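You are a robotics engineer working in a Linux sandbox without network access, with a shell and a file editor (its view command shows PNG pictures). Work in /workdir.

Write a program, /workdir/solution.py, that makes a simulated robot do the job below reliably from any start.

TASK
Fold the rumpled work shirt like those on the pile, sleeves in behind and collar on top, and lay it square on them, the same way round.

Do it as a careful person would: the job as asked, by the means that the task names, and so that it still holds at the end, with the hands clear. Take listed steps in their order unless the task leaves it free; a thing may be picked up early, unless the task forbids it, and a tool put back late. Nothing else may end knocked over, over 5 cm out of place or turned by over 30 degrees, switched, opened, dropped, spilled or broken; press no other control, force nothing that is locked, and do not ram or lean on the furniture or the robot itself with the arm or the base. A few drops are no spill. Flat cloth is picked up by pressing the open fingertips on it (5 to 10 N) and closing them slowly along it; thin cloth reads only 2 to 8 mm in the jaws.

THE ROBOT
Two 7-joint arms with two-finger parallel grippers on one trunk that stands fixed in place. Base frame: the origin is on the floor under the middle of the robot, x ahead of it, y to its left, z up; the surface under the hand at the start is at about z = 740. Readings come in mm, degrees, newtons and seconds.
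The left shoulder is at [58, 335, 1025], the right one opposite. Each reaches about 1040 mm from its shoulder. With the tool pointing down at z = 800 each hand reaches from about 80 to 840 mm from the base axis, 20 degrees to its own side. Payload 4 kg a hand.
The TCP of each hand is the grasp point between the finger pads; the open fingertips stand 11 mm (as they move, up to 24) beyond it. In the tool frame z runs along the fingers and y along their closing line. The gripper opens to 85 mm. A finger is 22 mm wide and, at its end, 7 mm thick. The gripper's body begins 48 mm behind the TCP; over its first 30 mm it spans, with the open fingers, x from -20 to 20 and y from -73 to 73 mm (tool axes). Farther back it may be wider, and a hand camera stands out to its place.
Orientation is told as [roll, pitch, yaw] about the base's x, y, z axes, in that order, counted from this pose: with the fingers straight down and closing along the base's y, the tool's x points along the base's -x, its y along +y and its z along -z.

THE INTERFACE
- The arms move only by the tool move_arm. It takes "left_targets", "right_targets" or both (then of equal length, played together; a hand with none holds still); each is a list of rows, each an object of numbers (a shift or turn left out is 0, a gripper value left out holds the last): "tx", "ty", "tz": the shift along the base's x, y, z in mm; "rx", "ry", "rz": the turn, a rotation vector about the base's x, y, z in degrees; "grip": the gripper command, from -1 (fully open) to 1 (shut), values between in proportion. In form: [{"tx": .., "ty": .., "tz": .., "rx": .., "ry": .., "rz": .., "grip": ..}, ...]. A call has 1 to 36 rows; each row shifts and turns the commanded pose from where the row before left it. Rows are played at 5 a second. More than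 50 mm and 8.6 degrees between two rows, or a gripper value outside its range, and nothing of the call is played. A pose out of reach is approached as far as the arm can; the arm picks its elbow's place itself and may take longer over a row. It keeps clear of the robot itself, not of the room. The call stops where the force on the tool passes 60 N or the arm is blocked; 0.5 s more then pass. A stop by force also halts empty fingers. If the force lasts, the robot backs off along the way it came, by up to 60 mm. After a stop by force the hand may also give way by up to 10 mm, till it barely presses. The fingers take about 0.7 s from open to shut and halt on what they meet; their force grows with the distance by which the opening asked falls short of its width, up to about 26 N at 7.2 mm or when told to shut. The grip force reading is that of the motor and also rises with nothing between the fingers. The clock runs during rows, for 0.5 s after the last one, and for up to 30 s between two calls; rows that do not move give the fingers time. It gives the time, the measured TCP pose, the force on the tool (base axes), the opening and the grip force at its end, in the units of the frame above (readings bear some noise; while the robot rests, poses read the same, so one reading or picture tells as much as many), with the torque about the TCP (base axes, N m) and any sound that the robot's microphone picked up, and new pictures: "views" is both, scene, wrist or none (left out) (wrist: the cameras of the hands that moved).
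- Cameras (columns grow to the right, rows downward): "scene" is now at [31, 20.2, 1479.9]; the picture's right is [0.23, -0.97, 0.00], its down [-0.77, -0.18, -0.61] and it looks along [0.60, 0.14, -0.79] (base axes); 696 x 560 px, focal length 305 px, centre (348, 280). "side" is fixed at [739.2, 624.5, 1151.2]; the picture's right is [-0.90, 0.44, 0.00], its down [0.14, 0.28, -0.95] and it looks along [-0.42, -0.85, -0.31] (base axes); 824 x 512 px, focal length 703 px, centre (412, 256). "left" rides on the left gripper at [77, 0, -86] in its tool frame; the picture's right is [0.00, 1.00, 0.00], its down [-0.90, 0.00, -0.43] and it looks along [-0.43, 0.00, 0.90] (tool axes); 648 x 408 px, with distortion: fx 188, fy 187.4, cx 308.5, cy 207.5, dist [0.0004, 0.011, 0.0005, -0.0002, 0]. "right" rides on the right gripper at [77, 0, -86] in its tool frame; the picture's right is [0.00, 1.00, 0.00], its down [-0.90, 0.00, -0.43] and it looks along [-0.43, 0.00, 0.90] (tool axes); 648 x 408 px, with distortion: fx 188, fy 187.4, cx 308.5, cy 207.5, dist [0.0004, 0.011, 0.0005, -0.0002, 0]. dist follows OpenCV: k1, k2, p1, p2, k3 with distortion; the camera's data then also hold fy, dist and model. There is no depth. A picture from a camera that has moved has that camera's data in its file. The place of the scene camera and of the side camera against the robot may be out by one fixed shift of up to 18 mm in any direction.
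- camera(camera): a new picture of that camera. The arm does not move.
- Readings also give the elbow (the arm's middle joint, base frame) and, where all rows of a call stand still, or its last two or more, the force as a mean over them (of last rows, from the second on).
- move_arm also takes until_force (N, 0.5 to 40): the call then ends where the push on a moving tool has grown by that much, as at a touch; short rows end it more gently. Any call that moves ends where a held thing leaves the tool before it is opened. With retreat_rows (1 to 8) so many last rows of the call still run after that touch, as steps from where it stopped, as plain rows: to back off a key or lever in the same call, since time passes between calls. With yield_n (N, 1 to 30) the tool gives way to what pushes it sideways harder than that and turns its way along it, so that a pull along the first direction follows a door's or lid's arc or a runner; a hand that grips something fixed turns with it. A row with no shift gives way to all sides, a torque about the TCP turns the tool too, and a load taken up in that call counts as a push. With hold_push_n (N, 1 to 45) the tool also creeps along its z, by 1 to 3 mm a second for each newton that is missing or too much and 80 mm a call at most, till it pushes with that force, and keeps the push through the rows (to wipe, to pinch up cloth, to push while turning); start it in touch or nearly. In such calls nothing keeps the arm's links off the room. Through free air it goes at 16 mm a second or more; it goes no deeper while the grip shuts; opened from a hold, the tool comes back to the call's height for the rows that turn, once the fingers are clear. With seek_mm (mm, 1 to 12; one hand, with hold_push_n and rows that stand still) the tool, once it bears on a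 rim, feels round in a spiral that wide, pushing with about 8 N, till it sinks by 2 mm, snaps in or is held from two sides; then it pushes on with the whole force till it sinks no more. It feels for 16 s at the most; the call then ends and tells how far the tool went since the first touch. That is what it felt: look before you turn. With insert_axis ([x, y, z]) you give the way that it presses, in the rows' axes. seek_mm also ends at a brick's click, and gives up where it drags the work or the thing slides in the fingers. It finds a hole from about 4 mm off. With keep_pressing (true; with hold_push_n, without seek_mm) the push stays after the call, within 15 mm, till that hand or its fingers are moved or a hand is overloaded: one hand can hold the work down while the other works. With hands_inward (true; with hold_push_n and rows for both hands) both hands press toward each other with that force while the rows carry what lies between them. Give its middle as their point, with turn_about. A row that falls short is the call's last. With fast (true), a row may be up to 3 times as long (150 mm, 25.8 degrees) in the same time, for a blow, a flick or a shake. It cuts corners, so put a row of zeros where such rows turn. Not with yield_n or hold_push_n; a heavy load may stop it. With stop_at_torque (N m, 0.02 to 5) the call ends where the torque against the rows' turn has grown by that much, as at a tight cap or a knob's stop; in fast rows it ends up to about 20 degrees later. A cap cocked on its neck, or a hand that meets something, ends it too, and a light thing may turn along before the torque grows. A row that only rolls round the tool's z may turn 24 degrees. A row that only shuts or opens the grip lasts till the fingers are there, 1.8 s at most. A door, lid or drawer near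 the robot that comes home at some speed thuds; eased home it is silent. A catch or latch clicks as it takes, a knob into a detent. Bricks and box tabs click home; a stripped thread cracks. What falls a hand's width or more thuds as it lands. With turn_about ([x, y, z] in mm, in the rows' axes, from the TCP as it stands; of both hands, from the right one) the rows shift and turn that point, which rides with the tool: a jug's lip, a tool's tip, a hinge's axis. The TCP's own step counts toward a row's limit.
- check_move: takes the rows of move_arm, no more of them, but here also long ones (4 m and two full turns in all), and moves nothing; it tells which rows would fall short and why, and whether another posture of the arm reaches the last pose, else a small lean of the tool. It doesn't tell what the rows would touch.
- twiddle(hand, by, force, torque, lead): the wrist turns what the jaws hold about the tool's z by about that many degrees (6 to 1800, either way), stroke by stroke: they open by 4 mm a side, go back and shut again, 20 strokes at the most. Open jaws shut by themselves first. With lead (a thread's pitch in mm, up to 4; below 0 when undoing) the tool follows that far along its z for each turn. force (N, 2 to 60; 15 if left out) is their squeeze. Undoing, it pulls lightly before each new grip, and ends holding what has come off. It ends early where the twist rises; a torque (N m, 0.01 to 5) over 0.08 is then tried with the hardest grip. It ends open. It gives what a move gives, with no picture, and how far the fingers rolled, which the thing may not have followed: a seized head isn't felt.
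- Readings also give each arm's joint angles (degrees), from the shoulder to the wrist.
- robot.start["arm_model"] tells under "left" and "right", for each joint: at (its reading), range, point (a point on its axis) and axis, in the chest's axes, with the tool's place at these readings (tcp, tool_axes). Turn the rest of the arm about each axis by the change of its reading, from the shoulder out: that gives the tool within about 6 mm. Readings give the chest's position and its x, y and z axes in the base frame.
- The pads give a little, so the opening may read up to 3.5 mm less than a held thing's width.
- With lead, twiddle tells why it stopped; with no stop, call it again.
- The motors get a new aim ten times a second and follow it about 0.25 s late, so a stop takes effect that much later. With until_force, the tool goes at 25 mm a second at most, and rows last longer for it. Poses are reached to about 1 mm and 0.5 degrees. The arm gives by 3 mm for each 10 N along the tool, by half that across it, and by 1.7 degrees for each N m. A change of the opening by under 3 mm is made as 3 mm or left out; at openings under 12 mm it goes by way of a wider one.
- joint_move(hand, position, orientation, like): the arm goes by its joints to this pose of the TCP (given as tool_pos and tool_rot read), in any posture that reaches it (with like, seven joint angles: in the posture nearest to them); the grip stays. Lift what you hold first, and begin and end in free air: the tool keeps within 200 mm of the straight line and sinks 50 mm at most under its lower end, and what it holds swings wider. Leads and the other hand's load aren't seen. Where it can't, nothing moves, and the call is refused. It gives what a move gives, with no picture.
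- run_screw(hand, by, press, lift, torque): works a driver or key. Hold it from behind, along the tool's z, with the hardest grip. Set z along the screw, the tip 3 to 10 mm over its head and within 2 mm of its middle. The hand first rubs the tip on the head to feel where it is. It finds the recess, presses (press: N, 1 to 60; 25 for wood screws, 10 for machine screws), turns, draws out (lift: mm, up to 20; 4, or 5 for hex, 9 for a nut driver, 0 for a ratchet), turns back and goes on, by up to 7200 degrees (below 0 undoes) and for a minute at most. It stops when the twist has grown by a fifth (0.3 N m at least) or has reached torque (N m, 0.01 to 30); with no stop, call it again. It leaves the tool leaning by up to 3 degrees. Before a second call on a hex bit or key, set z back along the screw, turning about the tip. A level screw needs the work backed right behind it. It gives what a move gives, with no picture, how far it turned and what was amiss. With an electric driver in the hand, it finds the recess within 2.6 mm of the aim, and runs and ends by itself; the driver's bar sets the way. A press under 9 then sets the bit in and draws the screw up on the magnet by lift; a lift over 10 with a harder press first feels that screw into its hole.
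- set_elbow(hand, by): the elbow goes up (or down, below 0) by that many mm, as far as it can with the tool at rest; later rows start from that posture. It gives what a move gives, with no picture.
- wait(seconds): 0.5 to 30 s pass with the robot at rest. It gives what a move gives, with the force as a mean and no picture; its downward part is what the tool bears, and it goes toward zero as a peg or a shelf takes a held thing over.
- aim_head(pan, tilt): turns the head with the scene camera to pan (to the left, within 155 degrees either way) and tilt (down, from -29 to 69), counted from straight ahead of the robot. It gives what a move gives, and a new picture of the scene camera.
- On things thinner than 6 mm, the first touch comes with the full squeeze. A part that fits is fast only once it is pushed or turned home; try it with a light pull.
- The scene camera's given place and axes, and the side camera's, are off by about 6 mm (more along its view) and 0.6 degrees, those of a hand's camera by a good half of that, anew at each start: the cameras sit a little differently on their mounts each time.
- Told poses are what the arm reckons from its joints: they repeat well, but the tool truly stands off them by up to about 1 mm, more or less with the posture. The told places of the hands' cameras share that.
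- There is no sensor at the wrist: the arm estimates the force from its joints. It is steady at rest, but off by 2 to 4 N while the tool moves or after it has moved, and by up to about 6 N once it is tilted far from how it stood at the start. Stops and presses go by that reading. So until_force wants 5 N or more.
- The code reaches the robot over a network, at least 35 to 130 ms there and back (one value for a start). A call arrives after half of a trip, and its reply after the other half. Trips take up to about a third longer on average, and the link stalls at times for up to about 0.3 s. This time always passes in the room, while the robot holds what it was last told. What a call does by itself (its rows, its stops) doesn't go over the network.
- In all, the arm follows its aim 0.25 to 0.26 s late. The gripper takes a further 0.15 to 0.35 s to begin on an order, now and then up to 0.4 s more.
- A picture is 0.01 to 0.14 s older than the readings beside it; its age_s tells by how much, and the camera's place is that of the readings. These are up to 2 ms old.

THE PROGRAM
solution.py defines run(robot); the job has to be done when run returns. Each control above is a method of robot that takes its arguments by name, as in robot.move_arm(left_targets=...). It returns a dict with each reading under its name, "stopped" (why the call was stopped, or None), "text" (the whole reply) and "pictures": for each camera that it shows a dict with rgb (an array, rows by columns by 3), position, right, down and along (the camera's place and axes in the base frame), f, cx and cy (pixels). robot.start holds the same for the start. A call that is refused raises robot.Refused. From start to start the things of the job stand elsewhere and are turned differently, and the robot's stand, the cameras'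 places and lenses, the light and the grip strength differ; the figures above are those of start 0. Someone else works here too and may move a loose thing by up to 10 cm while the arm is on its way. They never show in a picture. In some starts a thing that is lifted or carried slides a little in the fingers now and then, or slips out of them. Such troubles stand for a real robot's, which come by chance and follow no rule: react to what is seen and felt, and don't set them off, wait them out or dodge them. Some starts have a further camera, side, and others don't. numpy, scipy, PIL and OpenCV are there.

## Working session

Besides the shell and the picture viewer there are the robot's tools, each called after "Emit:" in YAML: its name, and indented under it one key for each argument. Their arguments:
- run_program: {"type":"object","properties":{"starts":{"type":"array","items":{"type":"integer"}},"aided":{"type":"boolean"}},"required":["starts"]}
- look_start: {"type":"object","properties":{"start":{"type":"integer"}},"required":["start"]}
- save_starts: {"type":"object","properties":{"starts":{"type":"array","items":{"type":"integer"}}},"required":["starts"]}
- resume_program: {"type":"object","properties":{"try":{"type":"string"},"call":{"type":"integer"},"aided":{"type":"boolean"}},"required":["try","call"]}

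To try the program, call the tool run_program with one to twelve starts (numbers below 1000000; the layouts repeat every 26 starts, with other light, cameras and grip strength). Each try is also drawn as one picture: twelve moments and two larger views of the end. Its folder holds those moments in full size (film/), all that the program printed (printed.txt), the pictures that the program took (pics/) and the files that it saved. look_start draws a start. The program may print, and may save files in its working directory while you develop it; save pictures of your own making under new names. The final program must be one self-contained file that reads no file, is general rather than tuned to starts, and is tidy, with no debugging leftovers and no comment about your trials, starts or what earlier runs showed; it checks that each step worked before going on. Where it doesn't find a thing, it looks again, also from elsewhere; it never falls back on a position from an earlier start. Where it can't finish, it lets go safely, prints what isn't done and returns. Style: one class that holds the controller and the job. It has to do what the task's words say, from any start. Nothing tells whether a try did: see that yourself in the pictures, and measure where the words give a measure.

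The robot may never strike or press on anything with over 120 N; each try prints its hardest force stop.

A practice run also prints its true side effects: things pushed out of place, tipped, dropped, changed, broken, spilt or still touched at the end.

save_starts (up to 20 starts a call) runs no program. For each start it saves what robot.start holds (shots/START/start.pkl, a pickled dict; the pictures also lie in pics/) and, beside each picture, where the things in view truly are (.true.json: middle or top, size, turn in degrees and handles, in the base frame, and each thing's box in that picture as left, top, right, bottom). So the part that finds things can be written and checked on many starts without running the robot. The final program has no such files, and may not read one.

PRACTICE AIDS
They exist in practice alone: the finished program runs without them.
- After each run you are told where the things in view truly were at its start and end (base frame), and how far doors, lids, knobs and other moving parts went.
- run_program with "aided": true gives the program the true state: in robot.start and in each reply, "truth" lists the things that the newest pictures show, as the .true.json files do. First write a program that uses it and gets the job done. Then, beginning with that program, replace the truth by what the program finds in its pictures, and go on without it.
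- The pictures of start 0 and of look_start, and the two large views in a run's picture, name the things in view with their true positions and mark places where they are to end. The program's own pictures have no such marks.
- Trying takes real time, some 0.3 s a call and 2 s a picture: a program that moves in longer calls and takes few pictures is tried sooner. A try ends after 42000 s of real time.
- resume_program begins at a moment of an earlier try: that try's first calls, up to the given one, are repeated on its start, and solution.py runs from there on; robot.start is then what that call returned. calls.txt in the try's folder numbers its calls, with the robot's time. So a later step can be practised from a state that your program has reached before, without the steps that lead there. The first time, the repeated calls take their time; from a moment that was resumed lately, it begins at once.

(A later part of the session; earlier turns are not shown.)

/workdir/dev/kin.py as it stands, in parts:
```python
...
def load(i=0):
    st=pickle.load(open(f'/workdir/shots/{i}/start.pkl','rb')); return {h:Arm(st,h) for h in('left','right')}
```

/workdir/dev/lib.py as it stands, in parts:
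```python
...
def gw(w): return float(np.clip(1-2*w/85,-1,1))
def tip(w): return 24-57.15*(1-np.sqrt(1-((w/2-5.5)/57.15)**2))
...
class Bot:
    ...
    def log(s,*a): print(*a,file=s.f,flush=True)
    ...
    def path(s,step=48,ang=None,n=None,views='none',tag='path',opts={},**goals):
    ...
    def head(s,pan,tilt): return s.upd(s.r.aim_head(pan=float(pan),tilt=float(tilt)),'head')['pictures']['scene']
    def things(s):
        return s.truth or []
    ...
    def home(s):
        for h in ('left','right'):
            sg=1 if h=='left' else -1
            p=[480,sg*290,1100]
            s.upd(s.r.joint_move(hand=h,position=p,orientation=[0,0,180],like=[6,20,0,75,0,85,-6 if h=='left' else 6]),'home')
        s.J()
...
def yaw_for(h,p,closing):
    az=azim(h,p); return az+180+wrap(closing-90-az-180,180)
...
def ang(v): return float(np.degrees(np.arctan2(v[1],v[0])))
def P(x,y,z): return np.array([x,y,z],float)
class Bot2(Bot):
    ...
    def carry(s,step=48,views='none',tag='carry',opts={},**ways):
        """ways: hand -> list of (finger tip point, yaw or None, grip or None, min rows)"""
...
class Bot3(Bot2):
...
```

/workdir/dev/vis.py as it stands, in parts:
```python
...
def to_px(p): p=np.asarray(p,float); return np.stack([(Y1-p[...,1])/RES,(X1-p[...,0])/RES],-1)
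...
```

View /workdir/view/a.png

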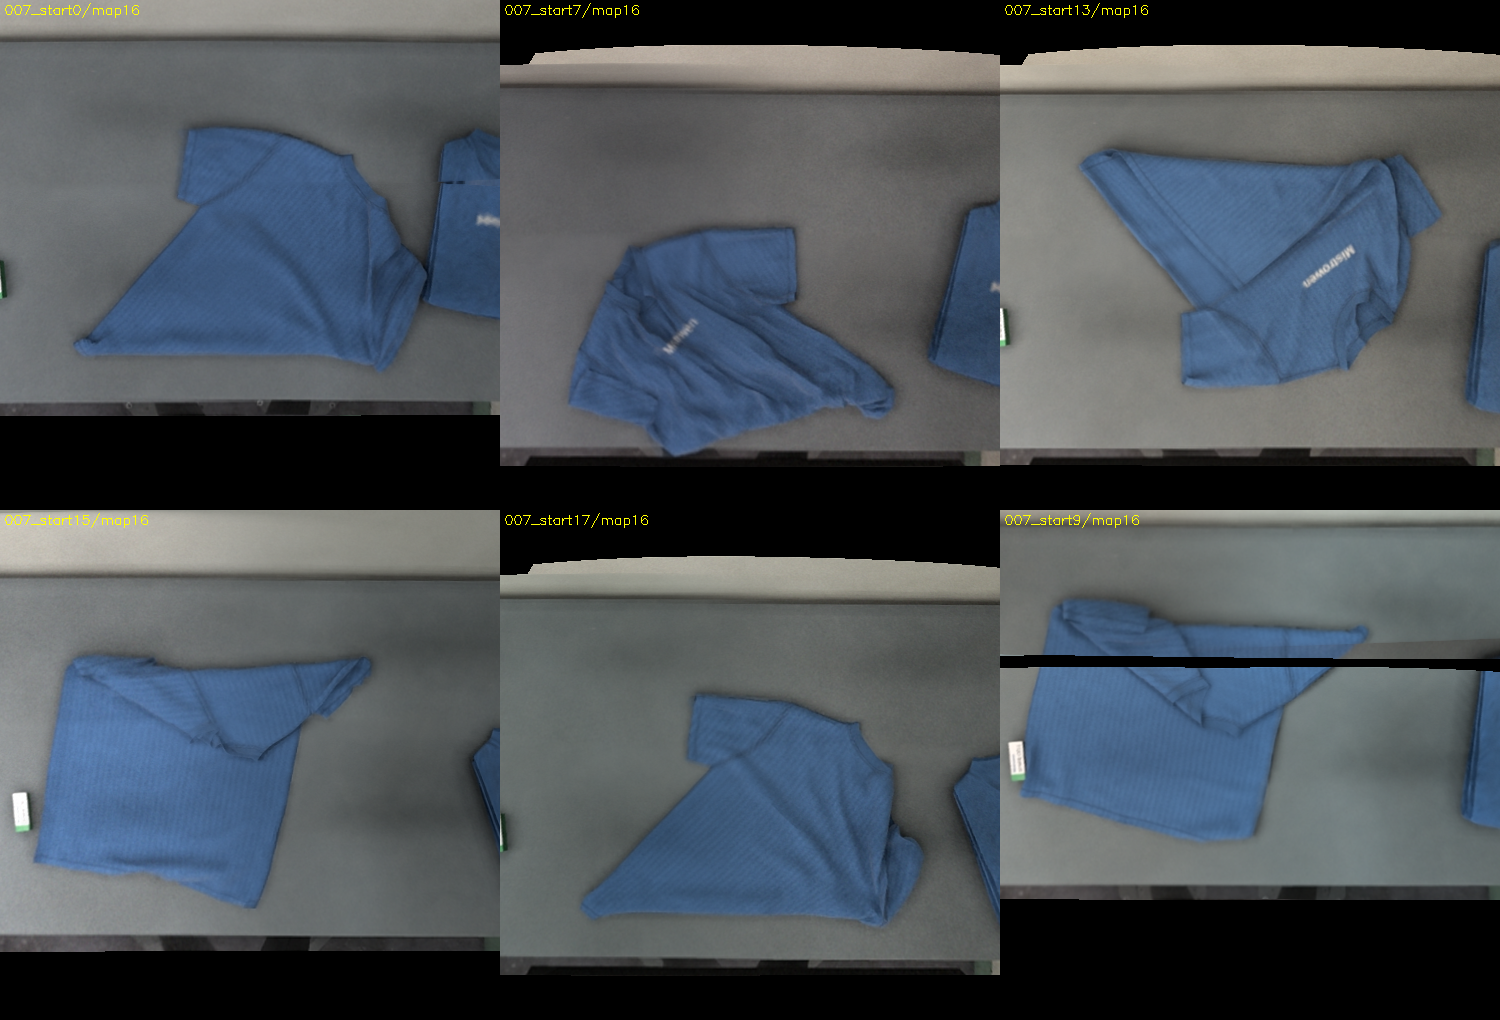

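View /workdir/view/b.png

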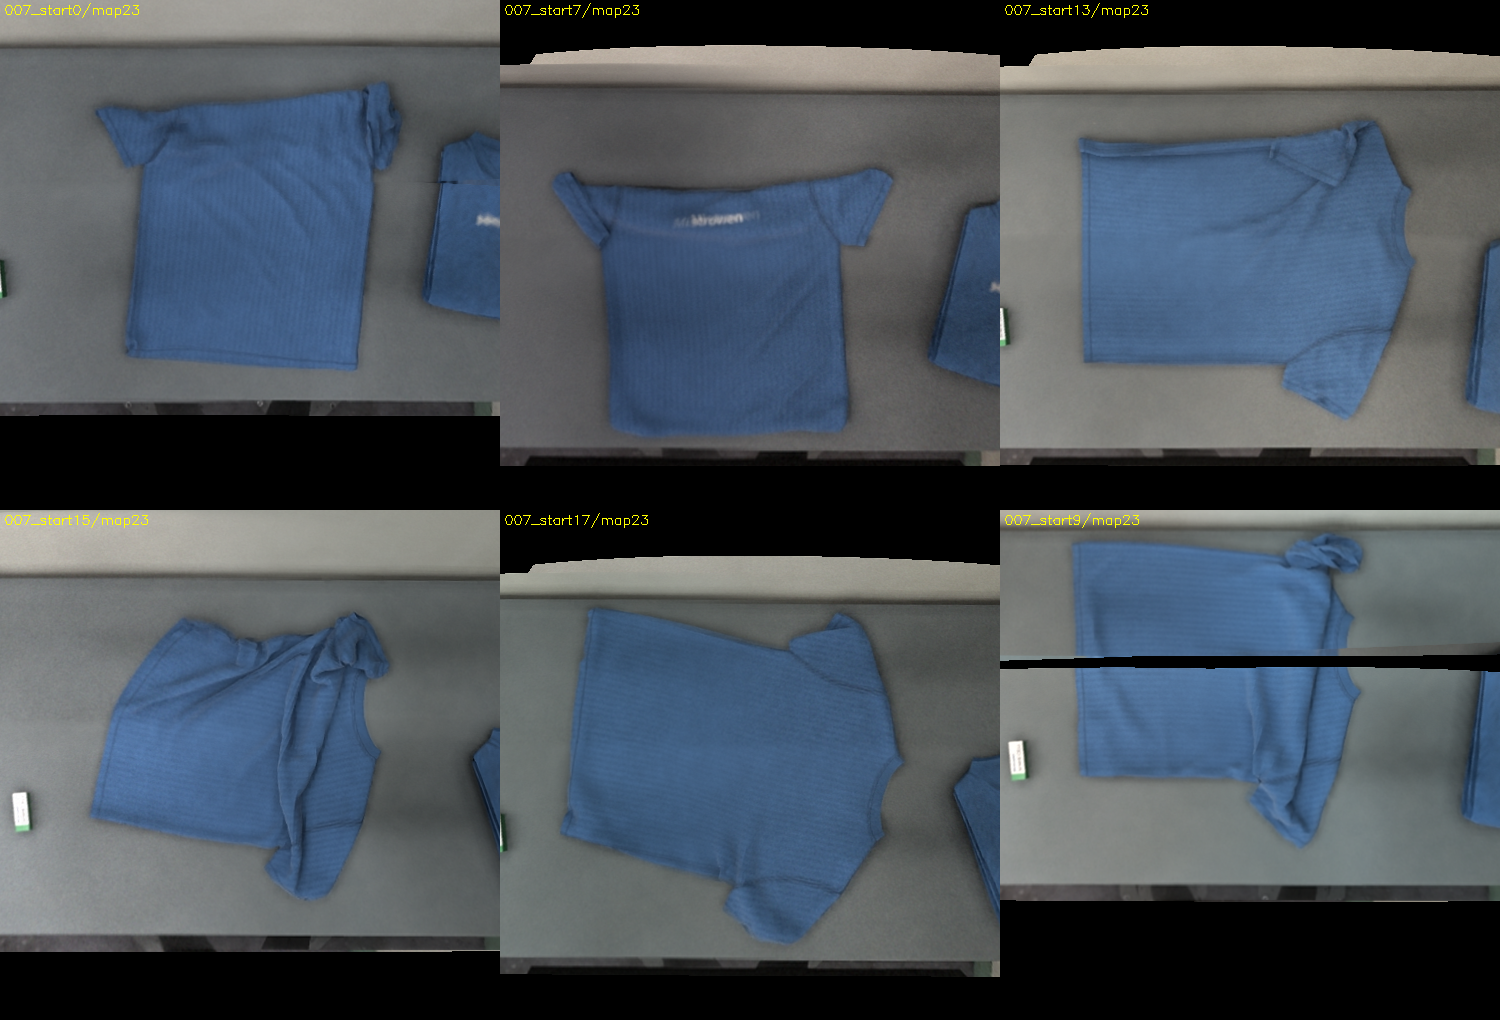

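View /workdir/view/c.png

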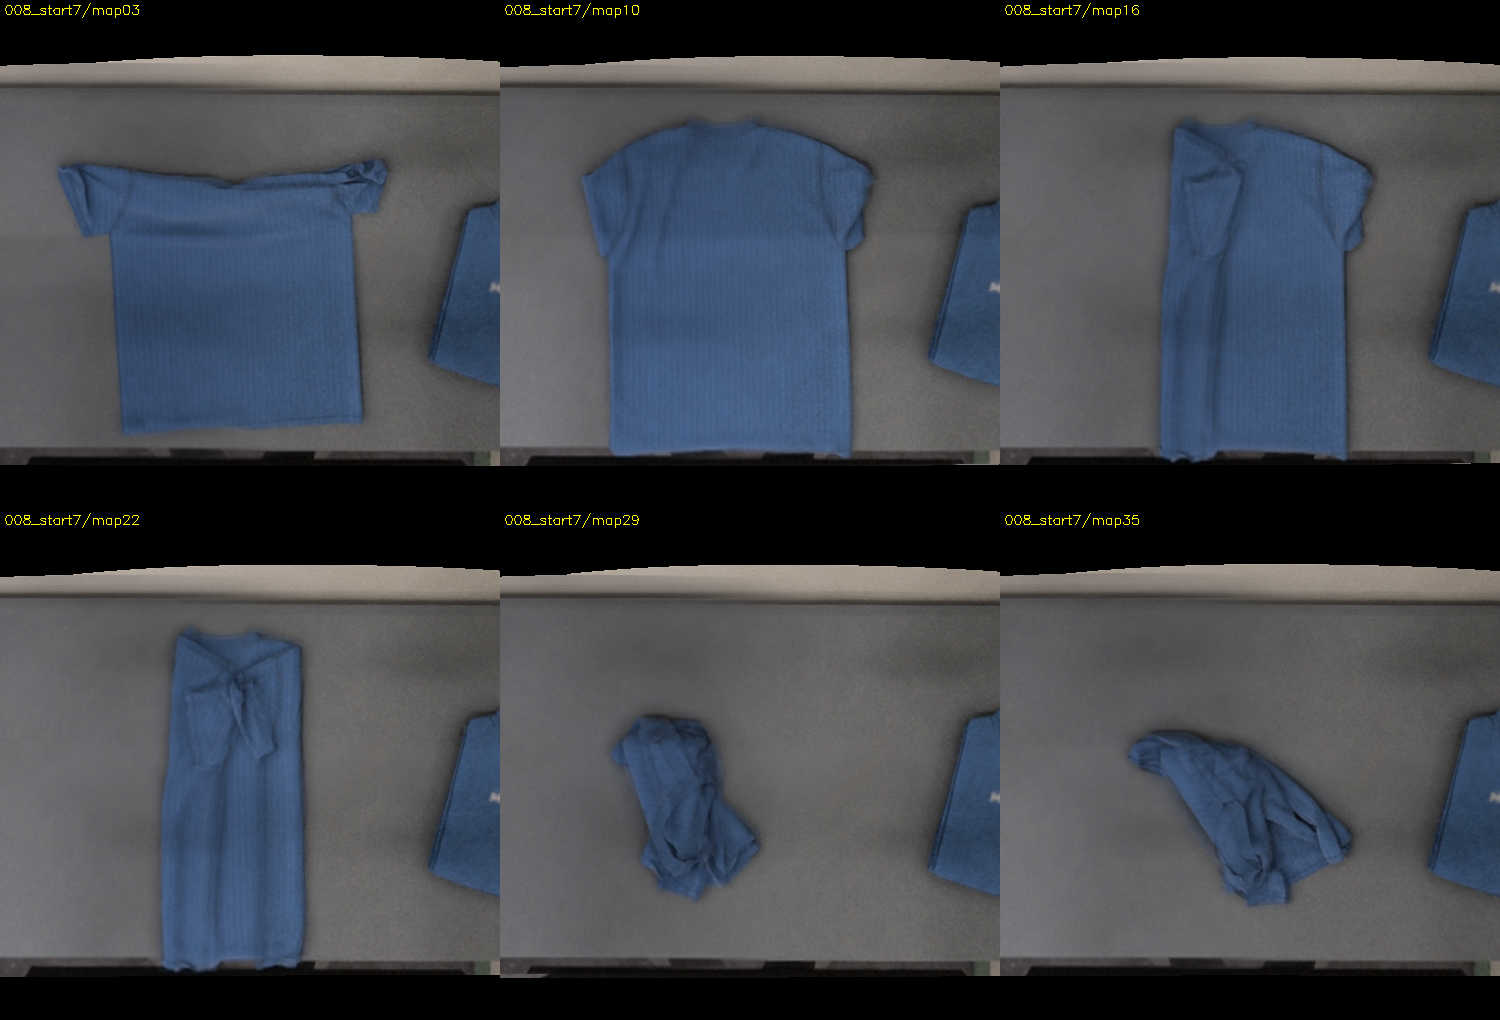

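```bash
cd /workdir && cp solution.py dev/exp007.py && python3 - <<'E'
import json,glob,numpy as np
print(json.dumps(json.load(open(glob.glob('shots/0/pics/*scene*.true.json')[0])))[:3000])
for s in range(26):
    th={}
    for f in glob.glob(f'shots/{s}/pics/*.true.json'):
        j=json.load(open(f)); j=j if isinstance(j,list) else j.get('things',j)
        for t in j: th.setdefault(t['name'],t)
    print(s,[(k[:22],[int(x) for x in v.get('centre',v.get('top',[0]))],v.get('yaw',v.get('turn'))) for k,v in th.items() if 'shirt' in k or 'cell' in k])
E
```

```text
{"time_s": 0.0, "things": [{"name": "rumpled work shirt", "centre": [594.0, 103.0, 785.0], "corners": [[677.0, 164.0, 831.0], [516.0, 180.0, 741.0], [456.0, 24.0, 742.0], [670.0, -22.0, 741.0]], "top_z": 873.0, "own_corners": [[593.0, 115.0, 795.0], [513.0, 74.0, 741.0], [569.0, 113.0, 741.0], [622.0, -19.0, 741.0]], "lies_open": 0.13, "neck": [598.0, 65.0, 744.0], "box": [330, 242, 410, 328]}, {"name": "boxed cell", "centre": [568.0, 505.0, 750.0], "size": [74.0, 26.0, 21.0], "yaw": 5.0, "tilt": 0, "foot_top_z": [740.0, 761.0], "box": [230, 254, 248, 277]}]}
0 [('rumpled work shirt', [594, 103, 785], None), ('boxed cell', [568, 505, 750], 5.0)]
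1 [('rumpled work shirt', [549, 19, 785], None), ('boxed cell', [568, 405, 750], 5.0)]
2 [('rumpled work shirt', [510, 65, 785], None)]
3 [('rumpled work shirt', [597, 32, 785], None), ('boxed cell', [618, 455, 750], 5.0)]
4 [('rumpled work shirt', [565, -218, 785], None), ('boxed cell', [518, 255, 750], 5.0), ('folded work shirt', [536, -696, 769], -85.0)]
5 [('rumpled work shirt', [470, 391, 785], None), ('boxed cell', [468, 805, 750], 5.0), ('folded work shirt', [503, -158, 769], -106.0)]
6 [('rumpled work shirt', [520, -155, 785], None), ('boxed cell', [518, 255, 750], 5.0)]
7 [('rumpled work shirt', [497, 107, 785], None), ('boxed cell', [468, 555, 750], 5.0)]
8 [('rumpled work shirt', [490, -54, 785], None), ('boxed cell', [468, 405, 750], 5.0)]
9 [('rumpled work shirt', [577, 66, 785], None), ('boxed cell', [618, 455, 750], 5.0)]
10 [('rumpled work shirt', [494, 547, 785], None), ('folded work shirt', [542, -133, 769], -81.0)]
11 [('rumpled work shirt', [477, 70, 785], None), ('boxed cell', [468, 455, 750], 5.0), ('folded work shirt', [457, -483, 769], -80.0)]
12 [('rumpled work shirt', [556, -23, 785], None), ('boxed cell', [618, 455, 750], 5.0)]
13 [('rumpled work shirt', [421, 50, 785], None), ('boxed cell', [468, 505, 750], 5.0)]
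14 [('rumpled work shirt', [617, 117, 785], None), ('boxed cell', [618, 505, 750], 5.0)]
15 [('rumpled work shirt', [458, 57, 785], None), ('boxed cell', [518, 455, 750], 5.0)]
16 [('rumpled work shirt', [438, 416, 785], None), ('folded work shirt', [459, -177, 769], -79.0), ('boxed cell', [468, 805, 750], 5.0)]
17 [('rumpled work shirt', [446, 131, 785], None)]
18 [('rumpled work shirt', [541, 495, 785], None), ('folded work shirt', [604, -51, 769], -90.0)]
19 [('rumpled work shirt', [485, -26, 785], None), ('boxed cell', [518, 355, 750], 5.0)]
20 [('rumpled work shirt', [569, -90, 785], None), ('boxed cell', [568, 305, 750], 5.0)]
21 [('rumpled work shirt', [516, -131, 785], None), ('boxed cell', [518, 355, 750], 5.0)]
22 [('rumpled work shirt', [666, -124, 785], None)]
23 [('rumpled work shirt', [528, 81, 785], None)]
24 [('rumpled work shirt', [561, 9, 785], None), ('folded work shirt', [633, -549, 769], -77.0)]
25 [('rumpled work shirt', [544, 374, 785], None), ('boxed cell', [518, 755, 750], 5.0), ('folded work shirt', [573, -236, 769], -68.0)]
```

```bash
cd /workdir && cat > solution.py <<'E'
import sys,os; sys.path.insert(0,'/workdir/dev')
from lib import *
def pile(b,pan):
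    b.head(pan,40); t=[t for t in b.things() if 'folded' in t['name']]
    for x in t: b.log('   PILE',{k:v for k,v in x.items() if k!='box'})
    t=t[0]; a=np.radians(t['yaw']); return np.array(t['centre']),P(np.cos(a),np.sin(a),0)
def shove(b,c,d,far,w):
    p=c-d*(143+40); p[2]=TZ+4-(22-tip(w)); y=yaw_for('right',p,ang(d)+90)
    b.carry(step=110,right=[(p+[0,0,130],y,gw(w))])
    b.carry(right=[p+[0,0,20],p])
    for i in range(3): b.carry(step=15,right=[p+d*(29+far)*(i+1)/3],tag='push')
    b.carry(right=[p+d*far,p+d*far+[0,0,150]])
    b.carry(step=110,right=[P(400,-200,1100)])
def run(robot):
    b=Bot3(robot); b.home()
    b.carry(step=110,right=[P(400,-200,1100)])
    c,d=pile(b,-45)
    shove(b,c,-d,110,85); c,d=pile(b,-45)
    shove(b,c,d,110,60); c,d=pile(b,-45)
    b.carry(step=110,right=[(P(c[0]-120,c[1],1080),180,-1)],views='wrist')
E
python3 dev/mock.py 4 2>&1 | tail -3
```

```text
4 t 42.8
```

Emit:
run_program:
  starts: [4,24,22]
  aided: true

```text
start 4: the program crashed; ended at 20 s after 4 calls; force stops 0; side effects: none; picture: runs/009_start4/film.png
truly, at the start (base frame, mm): rumpled work shirt middle [565.0, -218.0, 785.0], its own corners (two of the hem, then the upper outer ends) [[565.0, -206.0, 795.0], [482.0, -243.0, 741.0], [540.0, -208.0, 741.0], [586.0, -342.0, 741.0]], the middle of its top edge [567.0, -257.0, 744.0], 13% lying open; boxed cell middle [518.0, 255.0, 750.0], turned 5.0 degrees; folded work shirt middle [536.0, -696.0, 769.0], turned -85.0 degrees; folded work shirt middle [541.0, -699.0, 749.0], turned -88.0 degrees
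truly, at the end (base frame, mm): rumpled work shirt middle [565.0, -218.0, 785.0], its own corners (two of the hem, then the upper outer ends) [[565.0, -206.0, 795.0], [482.0, -243.0, 741.0], [540.0, -208.0, 741.0], [586.0, -342.0, 741.0]], the middle of its top edge [567.0, -257.0, 744.0], 13% lying open; boxed cell middle [518.0, 255.0, 750.0], turned 5.0 degrees; brown accessory box lid flap middle [483.0, 378.0, 741.0], turned to 0.0 degrees (shut 90.0, open 0.0); brown accessory box lid middle [483.0, 474.0, 741.0], turned to 0.0 degrees (shut 90.0, open 0.0); brown accessory box right lid wing middle [372.0, 471.0, 741.0], turned to 0.0 degrees (shut 90.0, open 0.0); brown accessory box left lid wing middle [594.0, 471.0, 741.0], turned to 0.0 degrees (shut 90.0, open 0.0)
truly, parts that move: brown accessory box lid flap turns from 90 (shut) to 0 (open) degrees: 0 at the start, 0 to 0 on the way, 0 at the end; brown accessory box lid turns from 90 (shut) to 0 (open) degrees: 0 at the start, 0 to 0 on the way, 0 at the end; brown accessory box right lid wing turns from 90 (shut) to 0 (open) degrees: 0 at the start, 0 to 0 on the way, 0 at the end; brown accessory box left lid wing turns from 90 (shut) to 0 (open) degrees: 0 at the start, 0 to 0 on the way, 0 at the end
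Traceback (most recent call last):
  File "solution.py", line 17, in run
    c,d=pile(b,-45)
        ~~~~^^^^^^^
  File "solution.py", line 6, in pile
    t=t[0]; a=np.radians(t['yaw']); return np.array(t['centre']),P(np.cos(a),np.sin(a),0)
      ~^^^
IndexError: list index out of range

start 24: the program crashed; ended at 20 s after 4 calls; force stops 0; side effects: none; picture: runs/009_start24/film.png
truly, at the start (base frame, mm): rumpled work shirt middle [561.0, 9.0, 785.0], its own corners (two of the hem, then the upper outer ends) [[555.0, 20.0, 795.0], [497.0, -50.0, 741.0], [534.0, 8.0, 741.0], [634.0, -93.0, 741.0]], the middle of its top edge [579.0, -25.0, 744.0], 13% lying open; folded work shirt middle [633.0, -549.0, 769.0], turned -77.0 degrees
truly, at the end (base frame, mm): rumpled work shirt middle [561.0, 9.0, 785.0], its own corners (two of the hem, then the upper outer ends) [[555.0, 20.0, 795.0], [497.0, -50.0, 741.0], [534.0, 8.0, 741.0], [634.0, -93.0, 741.0]], the middle of its top edge [579.0, -25.0, 744.0], 13% lying open; boxed cell middle [618.0, 405.0, 750.0], turned 5.0 degrees; brown accessory box lid flap middle [583.0, 528.0, 741.0], turned to 0.0 degrees (shut 90.0, open 0.0)
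truly, parts that move: brown accessory box lid flap turns from 90 (shut) to 0 (open) degrees: 0 at the start, 0 to 0 on the way, 0 at the end
Traceback (most recent call last):
  File "solution.py", line 17, in run
    c,d=pile(b,-45)
        ~~~~^^^^^^^
  File "solution.py", line 6, in pile
    t=t[0]; a=np.radians(t['yaw']); return np.array(t['centre']),P(np.cos(a),np.sin(a),0)
      ~^^^
IndexError: list index out of range

start 22: the program crashed; ended at 20 s after 4 calls; force stops 0; side effects: none; picture: runs/009_start22/film.png
truly, at the start (base frame, mm): rumpled work shirt middle [666.0, -124.0, 785.0], its own corners (two of the hem, then the upper outer ends) [[670.0, -113.0, 795.0], [579.0, -117.0, 741.0], [647.0, -106.0, 741.0], [641.0, -247.0, 741.0]], the middle of its top edge [654.0, -161.0, 744.0], 13% lying open
truly, at the end (base frame, mm): rumpled work shirt middle [666.0, -124.0, 785.0], its own corners (two of the hem, then the upper outer ends) [[670.0, -113.0, 795.0], [579.0, -117.0, 741.0], [647.0, -106.0, 741.0], [641.0, -247.0, 741.0]], the middle of its top edge [654.0, -161.0, 744.0], 13% lying open; boxed cell middle [618.0, 355.0, 750.0], turned 5.0 degrees; brown accessory box lid flap middle [583.0, 478.0, 741.0], turned to 0.0 degrees (shut 90.0, open 0.0)
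truly, parts that move: brown accessory box lid flap turns from 90 (shut) to 0 (open) degrees: 0 at the start, 0 to 0 on the way, 0 at the end
Traceback (most recent call last):
  File "solution.py", line 17, in run
    c,d=pile(b,-45)
        ~~~~^^^^^^^
  File "solution.py", line 6, in pile
    t=t[0]; a=np.radians(t['yaw']); return np.array(t['centre']),P(np.cos(a),np.sin(a),0)
      ~^^^
IndexError: list index out of range
```

```bash
cd /workdir; cut -c1-260 runs/009_start4/log.txt; grep PILE runs/009_start2*/log.txt
```

```text
#1 [8.1|16s] home L[481, 290, 1100] w85.1 F[1, 0, -1] R[488, -394, 1062] w85.1 F[0, -1, 0] 
#2 [16.4|33s] home L[480, 290, 1100] w85.1 F[1, 0, -1] R[480, -290, 1100] w85.1 F[-1, 0, 0] 
     J [4.8, 15.1, -0.6, 78.8, 0.2, 86.2, -5.4] [12.1, 14.9, 9.5, 79.2, -2.5, 86.3, -3.0]
#3 [18.2|38s] carry(2) L[480, 290, 1100] w85.1 F[0, 0, 0] R[401, -200, 1122] w85.1 F[-1, -1, 0] 
#4 [19.5|41s] head L[480, 290, 1100] w85.1 F[0, 0, 0] R[401, -200, 1122] w85.1 F[-1, -1, 0] 
     T [[565, -206, 795], [482, -243, 741], [540, -208, 741], [586, -342, 741]] neck [567, -257, 744] 0.13 873.0
```

```bash
cd /workdir && python3 - <<'E'
s=open('solution.py').read()
s=s.replace("b.head(pan,40); t=","b.carry(step=110,right=[(P(450,-560,1100),180,-1)],views='wrist'); t=").replace("    b.carry(step=110,right=[P(400,-200,1100)])\n","")
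open('solution.py','w').write(s)
E
```

```text
(no output)
```

Emit:
run_program:
  starts: [4,24]
  aided: true

```text
start 4: the program ran to its end; ended at 42 s after 18 calls; force stops 0; side effects: none; picture: runs/010_start4/film.png
truly, at the start (base frame, mm): rumpled work shirt middle [565.0, -218.0, 785.0], its own corners (two of the hem, then the upper outer ends) [[565.0, -206.0, 795.0], [482.0, -243.0, 741.0], [540.0, -208.0, 741.0], [586.0, -342.0, 741.0]], the middle of its top edge [567.0, -257.0, 744.0], 13% lying open; boxed cell middle [518.0, 255.0, 750.0], turned 5.0 degrees; folded work shirt middle [536.0, -696.0, 769.0], turned -85.0 degrees; folded work shirt middle [541.0, -699.0, 749.0], turned -88.0 degrees
truly, at the end (base frame, mm): rumpled work shirt middle [565.0, -218.0, 785.0], its own corners (two of the hem, then the upper outer ends) [[565.0, -206.0, 795.0], [482.0, -243.0, 741.0], [540.0, -208.0, 741.0], [586.0, -342.0, 741.0]], the middle of its top edge [567.0, -257.0, 744.0], 13% lying open; folded work shirt middle [537.0, -689.0, 769.0], turned -81.0 degrees; boxed cell middle [518.0, 255.0, 750.0], turned 5.0 degrees; brown accessory box lid flap middle [483.0, 378.0, 741.0], turned to 0.0 degrees (shut 90.0, open 0.0); folded work shirt middle [541.0, -680.0, 749.0], turned -83.0 degrees; brown accessory box lid middle [483.0, 474.0, 741.0], turned to 0.0 degrees (shut 90.0, open 0.0); brown accessory box right lid wing middle [372.0, 471.0, 741.0], turned to 0.0 degrees (shut 90.0, open 0.0); brown accessory box left lid wing middle [594.0, 471.0, 741.0], turned to 0.0 degrees (shut 90.0, open 0.0)
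truly, parts that move: brown accessory box lid flap turns from 90 (shut) to 0 (open) degrees: 0 at the start, 0 to 0 on the way, 0 at the end; brown accessory box lid turns from 90 (shut) to 0 (open) degrees: 0 at the start, 0 to 0 on the way, 0 at the end; brown accessory box right lid wing turns from 90 (shut) to 0 (open) degrees: 0 at the start, 0 to 0 on the way, 0 at the end; brown accessory box left lid wing turns from 90 (shut) to 0 (open) degrees: 0 at the start, 0 to 0 on the way, 0 at the end

start 24: the program ran to its end; ended at 45 s after 18 calls; force stops 0; side effects: none; picture: runs/010_start24/film.png
truly, at the start (base frame, mm): rumpled work shirt middle [561.0, 9.0, 785.0], its own corners (two of the hem, then the upper outer ends) [[555.0, 20.0, 795.0], [497.0, -50.0, 741.0], [534.0, 8.0, 741.0], [634.0, -93.0, 741.0]], the middle of its top edge [579.0, -25.0, 744.0], 13% lying open; folded work shirt middle [633.0, -549.0, 769.0], turned -77.0 degrees
truly, at the end (base frame, mm): rumpled work shirt middle [561.0, 9.0, 785.0], its own corners (two of the hem, then the upper outer ends) [[555.0, 20.0, 795.0], [497.0, -50.0, 741.0], [534.0, 8.0, 741.0], [634.0, -93.0, 741.0]], the middle of its top edge [579.0, -25.0, 744.0], 13% lying open; folded work shirt middle [632.0, -542.0, 769.0], turned -73.0 degrees; folded work shirt middle [636.0, -541.0, 749.0], turned -75.0 degrees; boxed cell middle [618.0, 405.0, 750.0], turned 5.0 degrees; brown accessory box lid flap middle [583.0, 528.0, 741.0], turned to 0.0 degrees (shut 90.0, open 0.0)
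truly, parts that move: brown accessory box lid flap turns from 90 (shut) to 0 (open) degrees: 0 at the start, 0 to 0 on the way, 0 at the end
```

```bash
cd /workdir; cut -c1-260 runs/010_start4/log.txt; grep PILE runs/010_start2*/log.txt
```

```text
#1 [8.1|17s] home L[480, 290, 1100] w85.1 F[1, 0, -1] R[488, -394, 1062] w85.1 F[0, 0, 0] 
#2 [16.4|34s] home L[480, 290, 1100] w85.1 F[1, 0, -1] R[480, -290, 1100] w85.1 F[-1, 0, 0] 
     J [5.0, 14.9, -0.5, 79.1, 0.2, 86.0, -5.3] [12.2, 14.8, 9.5, 79.4, -2.4, 86.0, -2.9]
#3 [18.5|40s] carry(3) L[480, 290, 1100] w85.1 F[1, -1, -1] R[452, -558, 1122] w85.1 F[-1, -2, 0] 
     T [[565, -206, 795], [482, -243, 741], [540, -208, 741], [586, -342, 741]] neck [567, -257, 744] 0.13 873.0
   PILE {'name': 'folded work shirt', 'centre': [536.0, -696.0, 769.0], 'size': [286.0, 372.0, 20.0], 'yaw': -85.0, 'tilt': 0, 'foot_top_z': [760.0, 779.0]}
   PILE {'name': 'folded work shirt', 'centre': [541.0, -699.0, 749.0], 'size': [286.0, 372.0, 20.0], 'yaw': -88.0, 'tilt': 0, 'foot_top_z': [736.0, 762.0]}
#4 [20.7|45s] carry(5) L[480, 290, 1100] w85.1 F[0, 0, 0] R[549, -876, 884] w85.1 F[-1, 0, 0] 
#5 [22.8|49s] carry(4) L[480, 290, 1100] w85.1 F[0, 0, 0] R[551, -879, 755] w85.1 F[0, 0, 1] 
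#6 [24.2|54s] push(4) L[480, 290, 1100] w85.1 F[0, 0, 0] R[547, -832, 755] w85.1 F[0, -1, 0] 
#7 [25.6|61s] push(4) L[480, 290, 1100] w85.1 F[0, 0, 0] R[544, -786, 755] w85.1 F[-1, -4, 2] 
#8 [27.0|67s] push(4) L[480, 290, 1100] w85.1 F[0, 0, 0] R[540, -739, 754] w85.1 F[0, -2, 1] 
#9 [28.6|71s] carry(5) L[480, 290, 1100] w85.1 F[0, -1, 0] R[541, -769, 904] w85.1 F[-1, 0, 0] 
#10 [30.3|76s] carry(5) L[480, 290, 1100] w85.1 F[0, -1, 0] R[450, -559, 1122] w85.1 F[0, -1, 1] 
     T [[565, -206, 795], [482, -243, 741], [540, -208, 741], [586, -342, 741]] neck [567, -257, 744] 0.13 873.0
   PILE {'name': 'folded work shirt', 'centre': [519.0, -581.0, 769.0], 'size': [286.0, 372.0, 20.0], 'yaw': -82.0, 'tilt': 0, 'foot_top_z': [760.0, 779.0]}
   PILE {'name': 'folded work shirt', 'centre': [523.0, -580.0, 749.0], 'size': [286.0, 372.0, 20.0], 'yaw': -84.0, 'tilt': 0, 'foot_top_z': [736.0, 762.0]}
#11 [32.2|81s] carry(5) L[480, 290, 1100] w85.1 F[0, 0, -1] R[495, -400, 892] w60.4 F[-1, -1, 1] 
#12 [33.6|83s] carry(4) L[480, 290, 1100] w85.1 F[0, 0, -1] R[493, -400, 762] w60.4 F[0, 0, 0] 
#13 [35.0|87s] push(4) L[480, 290, 1100] w85.1 F[0, 0, -1] R[500, -445, 762] w60.4 F[-1, 1, 2] 
#14 [36.5|94s] push(4) L[480, 290, 1100] w85.1 F[0, 0, -1] R[506, -491, 762] w60.4 F[-2, 2, 2] 
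#15 [37.9|101s] push(4) L[480, 290, 1100] w85.1 F[0, 0, -1] R[513, -538, 763] w60.4 F[-1, 3, 1] 
#16 [39.6|106s] carry(5) L[480, 290, 1100] w85.1 F[0, 0, 0] R[509, -509, 913] w60.4 F[-1, 0, -1] 
#17 [41.4|111s] carry(5) L[480, 290, 1100] w85.1 F[0, 0, 0] R[449, -561, 1121] w85.1 F[0, 0, 0] 
     T [[565, -206, 795], [482, -243, 741], [540, -208, 741], [586, -342, 741]] neck [567, -257, 744] 0.13 873.0
   PILE {'name': 'folded work shirt', 'centre': [537.0, -689.0, 769.0], 'size': [286.0, 372.0, 20.0], 'yaw': -81.0, 'tilt': 0, 'foot_top_z': [760.0, 779.0]}
   PILE {'name': 'folded work shirt', 'centre': [541.0, -680.0, 749.0], 'size': [286.0, 372.0, 20.0], 'yaw': -83.0, 'tilt': 0, 'foot_top_z': [736.0, 762.0]}
#18 [42.4|114s] carry(2) L[480, 290, 1100] w85.1 F[0, 0, -1] R[418, -688, 1102] w85.1 F[-1, 1, 0] 
     T [[565, -206, 795], [482, -243, 741], [540, -208, 741], [586, -342, 741]] neck [567, -257, 744] 0.13 873.0
   PILE {'name': 'folded work shirt', 'centre': [633.0, -549.0, 769.0], 'size': [286.0, 372.0, 20.0], 'yaw': -77.0, 'tilt': 0, 'foot_top_z': [760.0, 779.0]}
   PILE {'name': 'folded work shirt', 'centre': [638.0, -551.0, 749.0], 'size': [286.0, 372.0, 20.0], 'yaw': -79.0, 'tilt': 0, 'foot_top_z': [736.0, 762.0]}
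   PILE {'name': 'folded work shirt', 'centre': [602.0, -438.0, 769.0], 'size': [286.0, 372.0, 20.0], 'yaw': -74.0, 'tilt': 0, 'foot_top_z': [760.0, 779.0]}
   PILE {'name': 'folded work shirt', 'centre': [606.0, -443.0, 749.0], 'size': [286.0, 372.0, 20.0], 'yaw': -76.0, 'tilt': 0, 'foot_top_z': [736.0, 762.0]}
   PILE {'name': 'folded work shirt', 'centre': [632.0, -542.0, 769.0], 'size': [286.0, 372.0, 20.0], 'yaw': -73.0, 'tilt': 0, 'foot_top_z': [760.0, 779.0]}
   PILE {'name': 'folded work shirt', 'centre': [636.0, -541.0, 749.0], 'size': [286.0, 372.0, 20.0], 'yaw': -75.0, 'tilt': 0, 'foot_top_z': [736.0, 762.0]}
```

```bash
cd /workdir
python3 - <<'E'
import sys; sys.path.insert(0,'dev')
import cv2,numpy as np
from vis import *
ims=[]
for f,pts in (('007_start13/map23',[[399,336],[832,345],[765,-183],[297,-205],[667,-307]]),('007_start17/map23',[[467,383],[901,312],[898,-194],[275,-74],[550,-267]])):
    im=cv2.imread(f'runs/{f}.png'); H0,H1=np.array(pts[0],float),np.array(pts[1],float)
    if '13' in f: u=np.array([0,-1.]); o=H0+[237,0]
    else:
        a=(H1-H0)/np.linalg.norm(H1-H0); u=np.array([a[1],-a[0]]); o=(H0+H1)/2
    a=np.array([-u[1],u[0]])
    gx,gy=np.meshgrid(np.arange(-380,380),np.arange(720,-40,-1))
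    X=o-gx[...,None]*a+gy[...,None]*u; px=to_px(X).astype(np.float32)
    w=cv2.remap(im,px[...,0],px[...,1],cv2.INTER_CUBIC); w=np.clip((w.astype(float)-30)*1.8,0,255).astype(np.uint8)
    for x in range(-300,301,100): cv2.line(w,(x+380,0),(x+380,760),(0,255,255),1)
    for y in range(0,701,100): cv2.line(w,(0,720-y),(760,720-y),(0,255,255),1); cv2.putText(w,str(y),(2,718-y),0,.4,(0,255,255))
    for p in pts:
        q=np.array(p)-o; cv2.circle(w,(int(380-q@a),int(720-q@u)),4,(0,0,255),-1)
    ims.append(w)
cv2.imwrite('view/a.png',np.hstack(ims))
E
sed -n 1,30p runs/007_start17/calls.txt | cut -c1-200; ls runs/010_start4/pics
```

```text
1 8.4 s joint_move
2 16.4 s joint_move
3 18.1 s move_arm
4 19.4 s aim_head
5 22.0 s move_arm
6 27.3 s move_arm
7 30.8 s move_arm
8 35.5 s move_arm
9 37.2 s move_arm
10 38.8 s move_arm
11 46.9 s move_arm
12 49.7 s move_arm
13 53.8 s move_arm
14 55.9 s move_arm
15 58.1 s move_arm
16 60.6 s move_arm
17 64.2 s move_arm
18 69.2 s move_arm
19 72.8 s move_arm
20 77.7 s move_arm
21 80.1 s move_arm
22 82.6 s move_arm
23 85.2 s move_arm
000_left.json
000_left.png
000_right.json
000_right.png
000_scene.json
000_scene.png
000_side.json
000_side.png
005_right.json
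005_right.png
014_right.json
014_right.png
023_right.json
023_right.png
024_right.json
024_right.png
```

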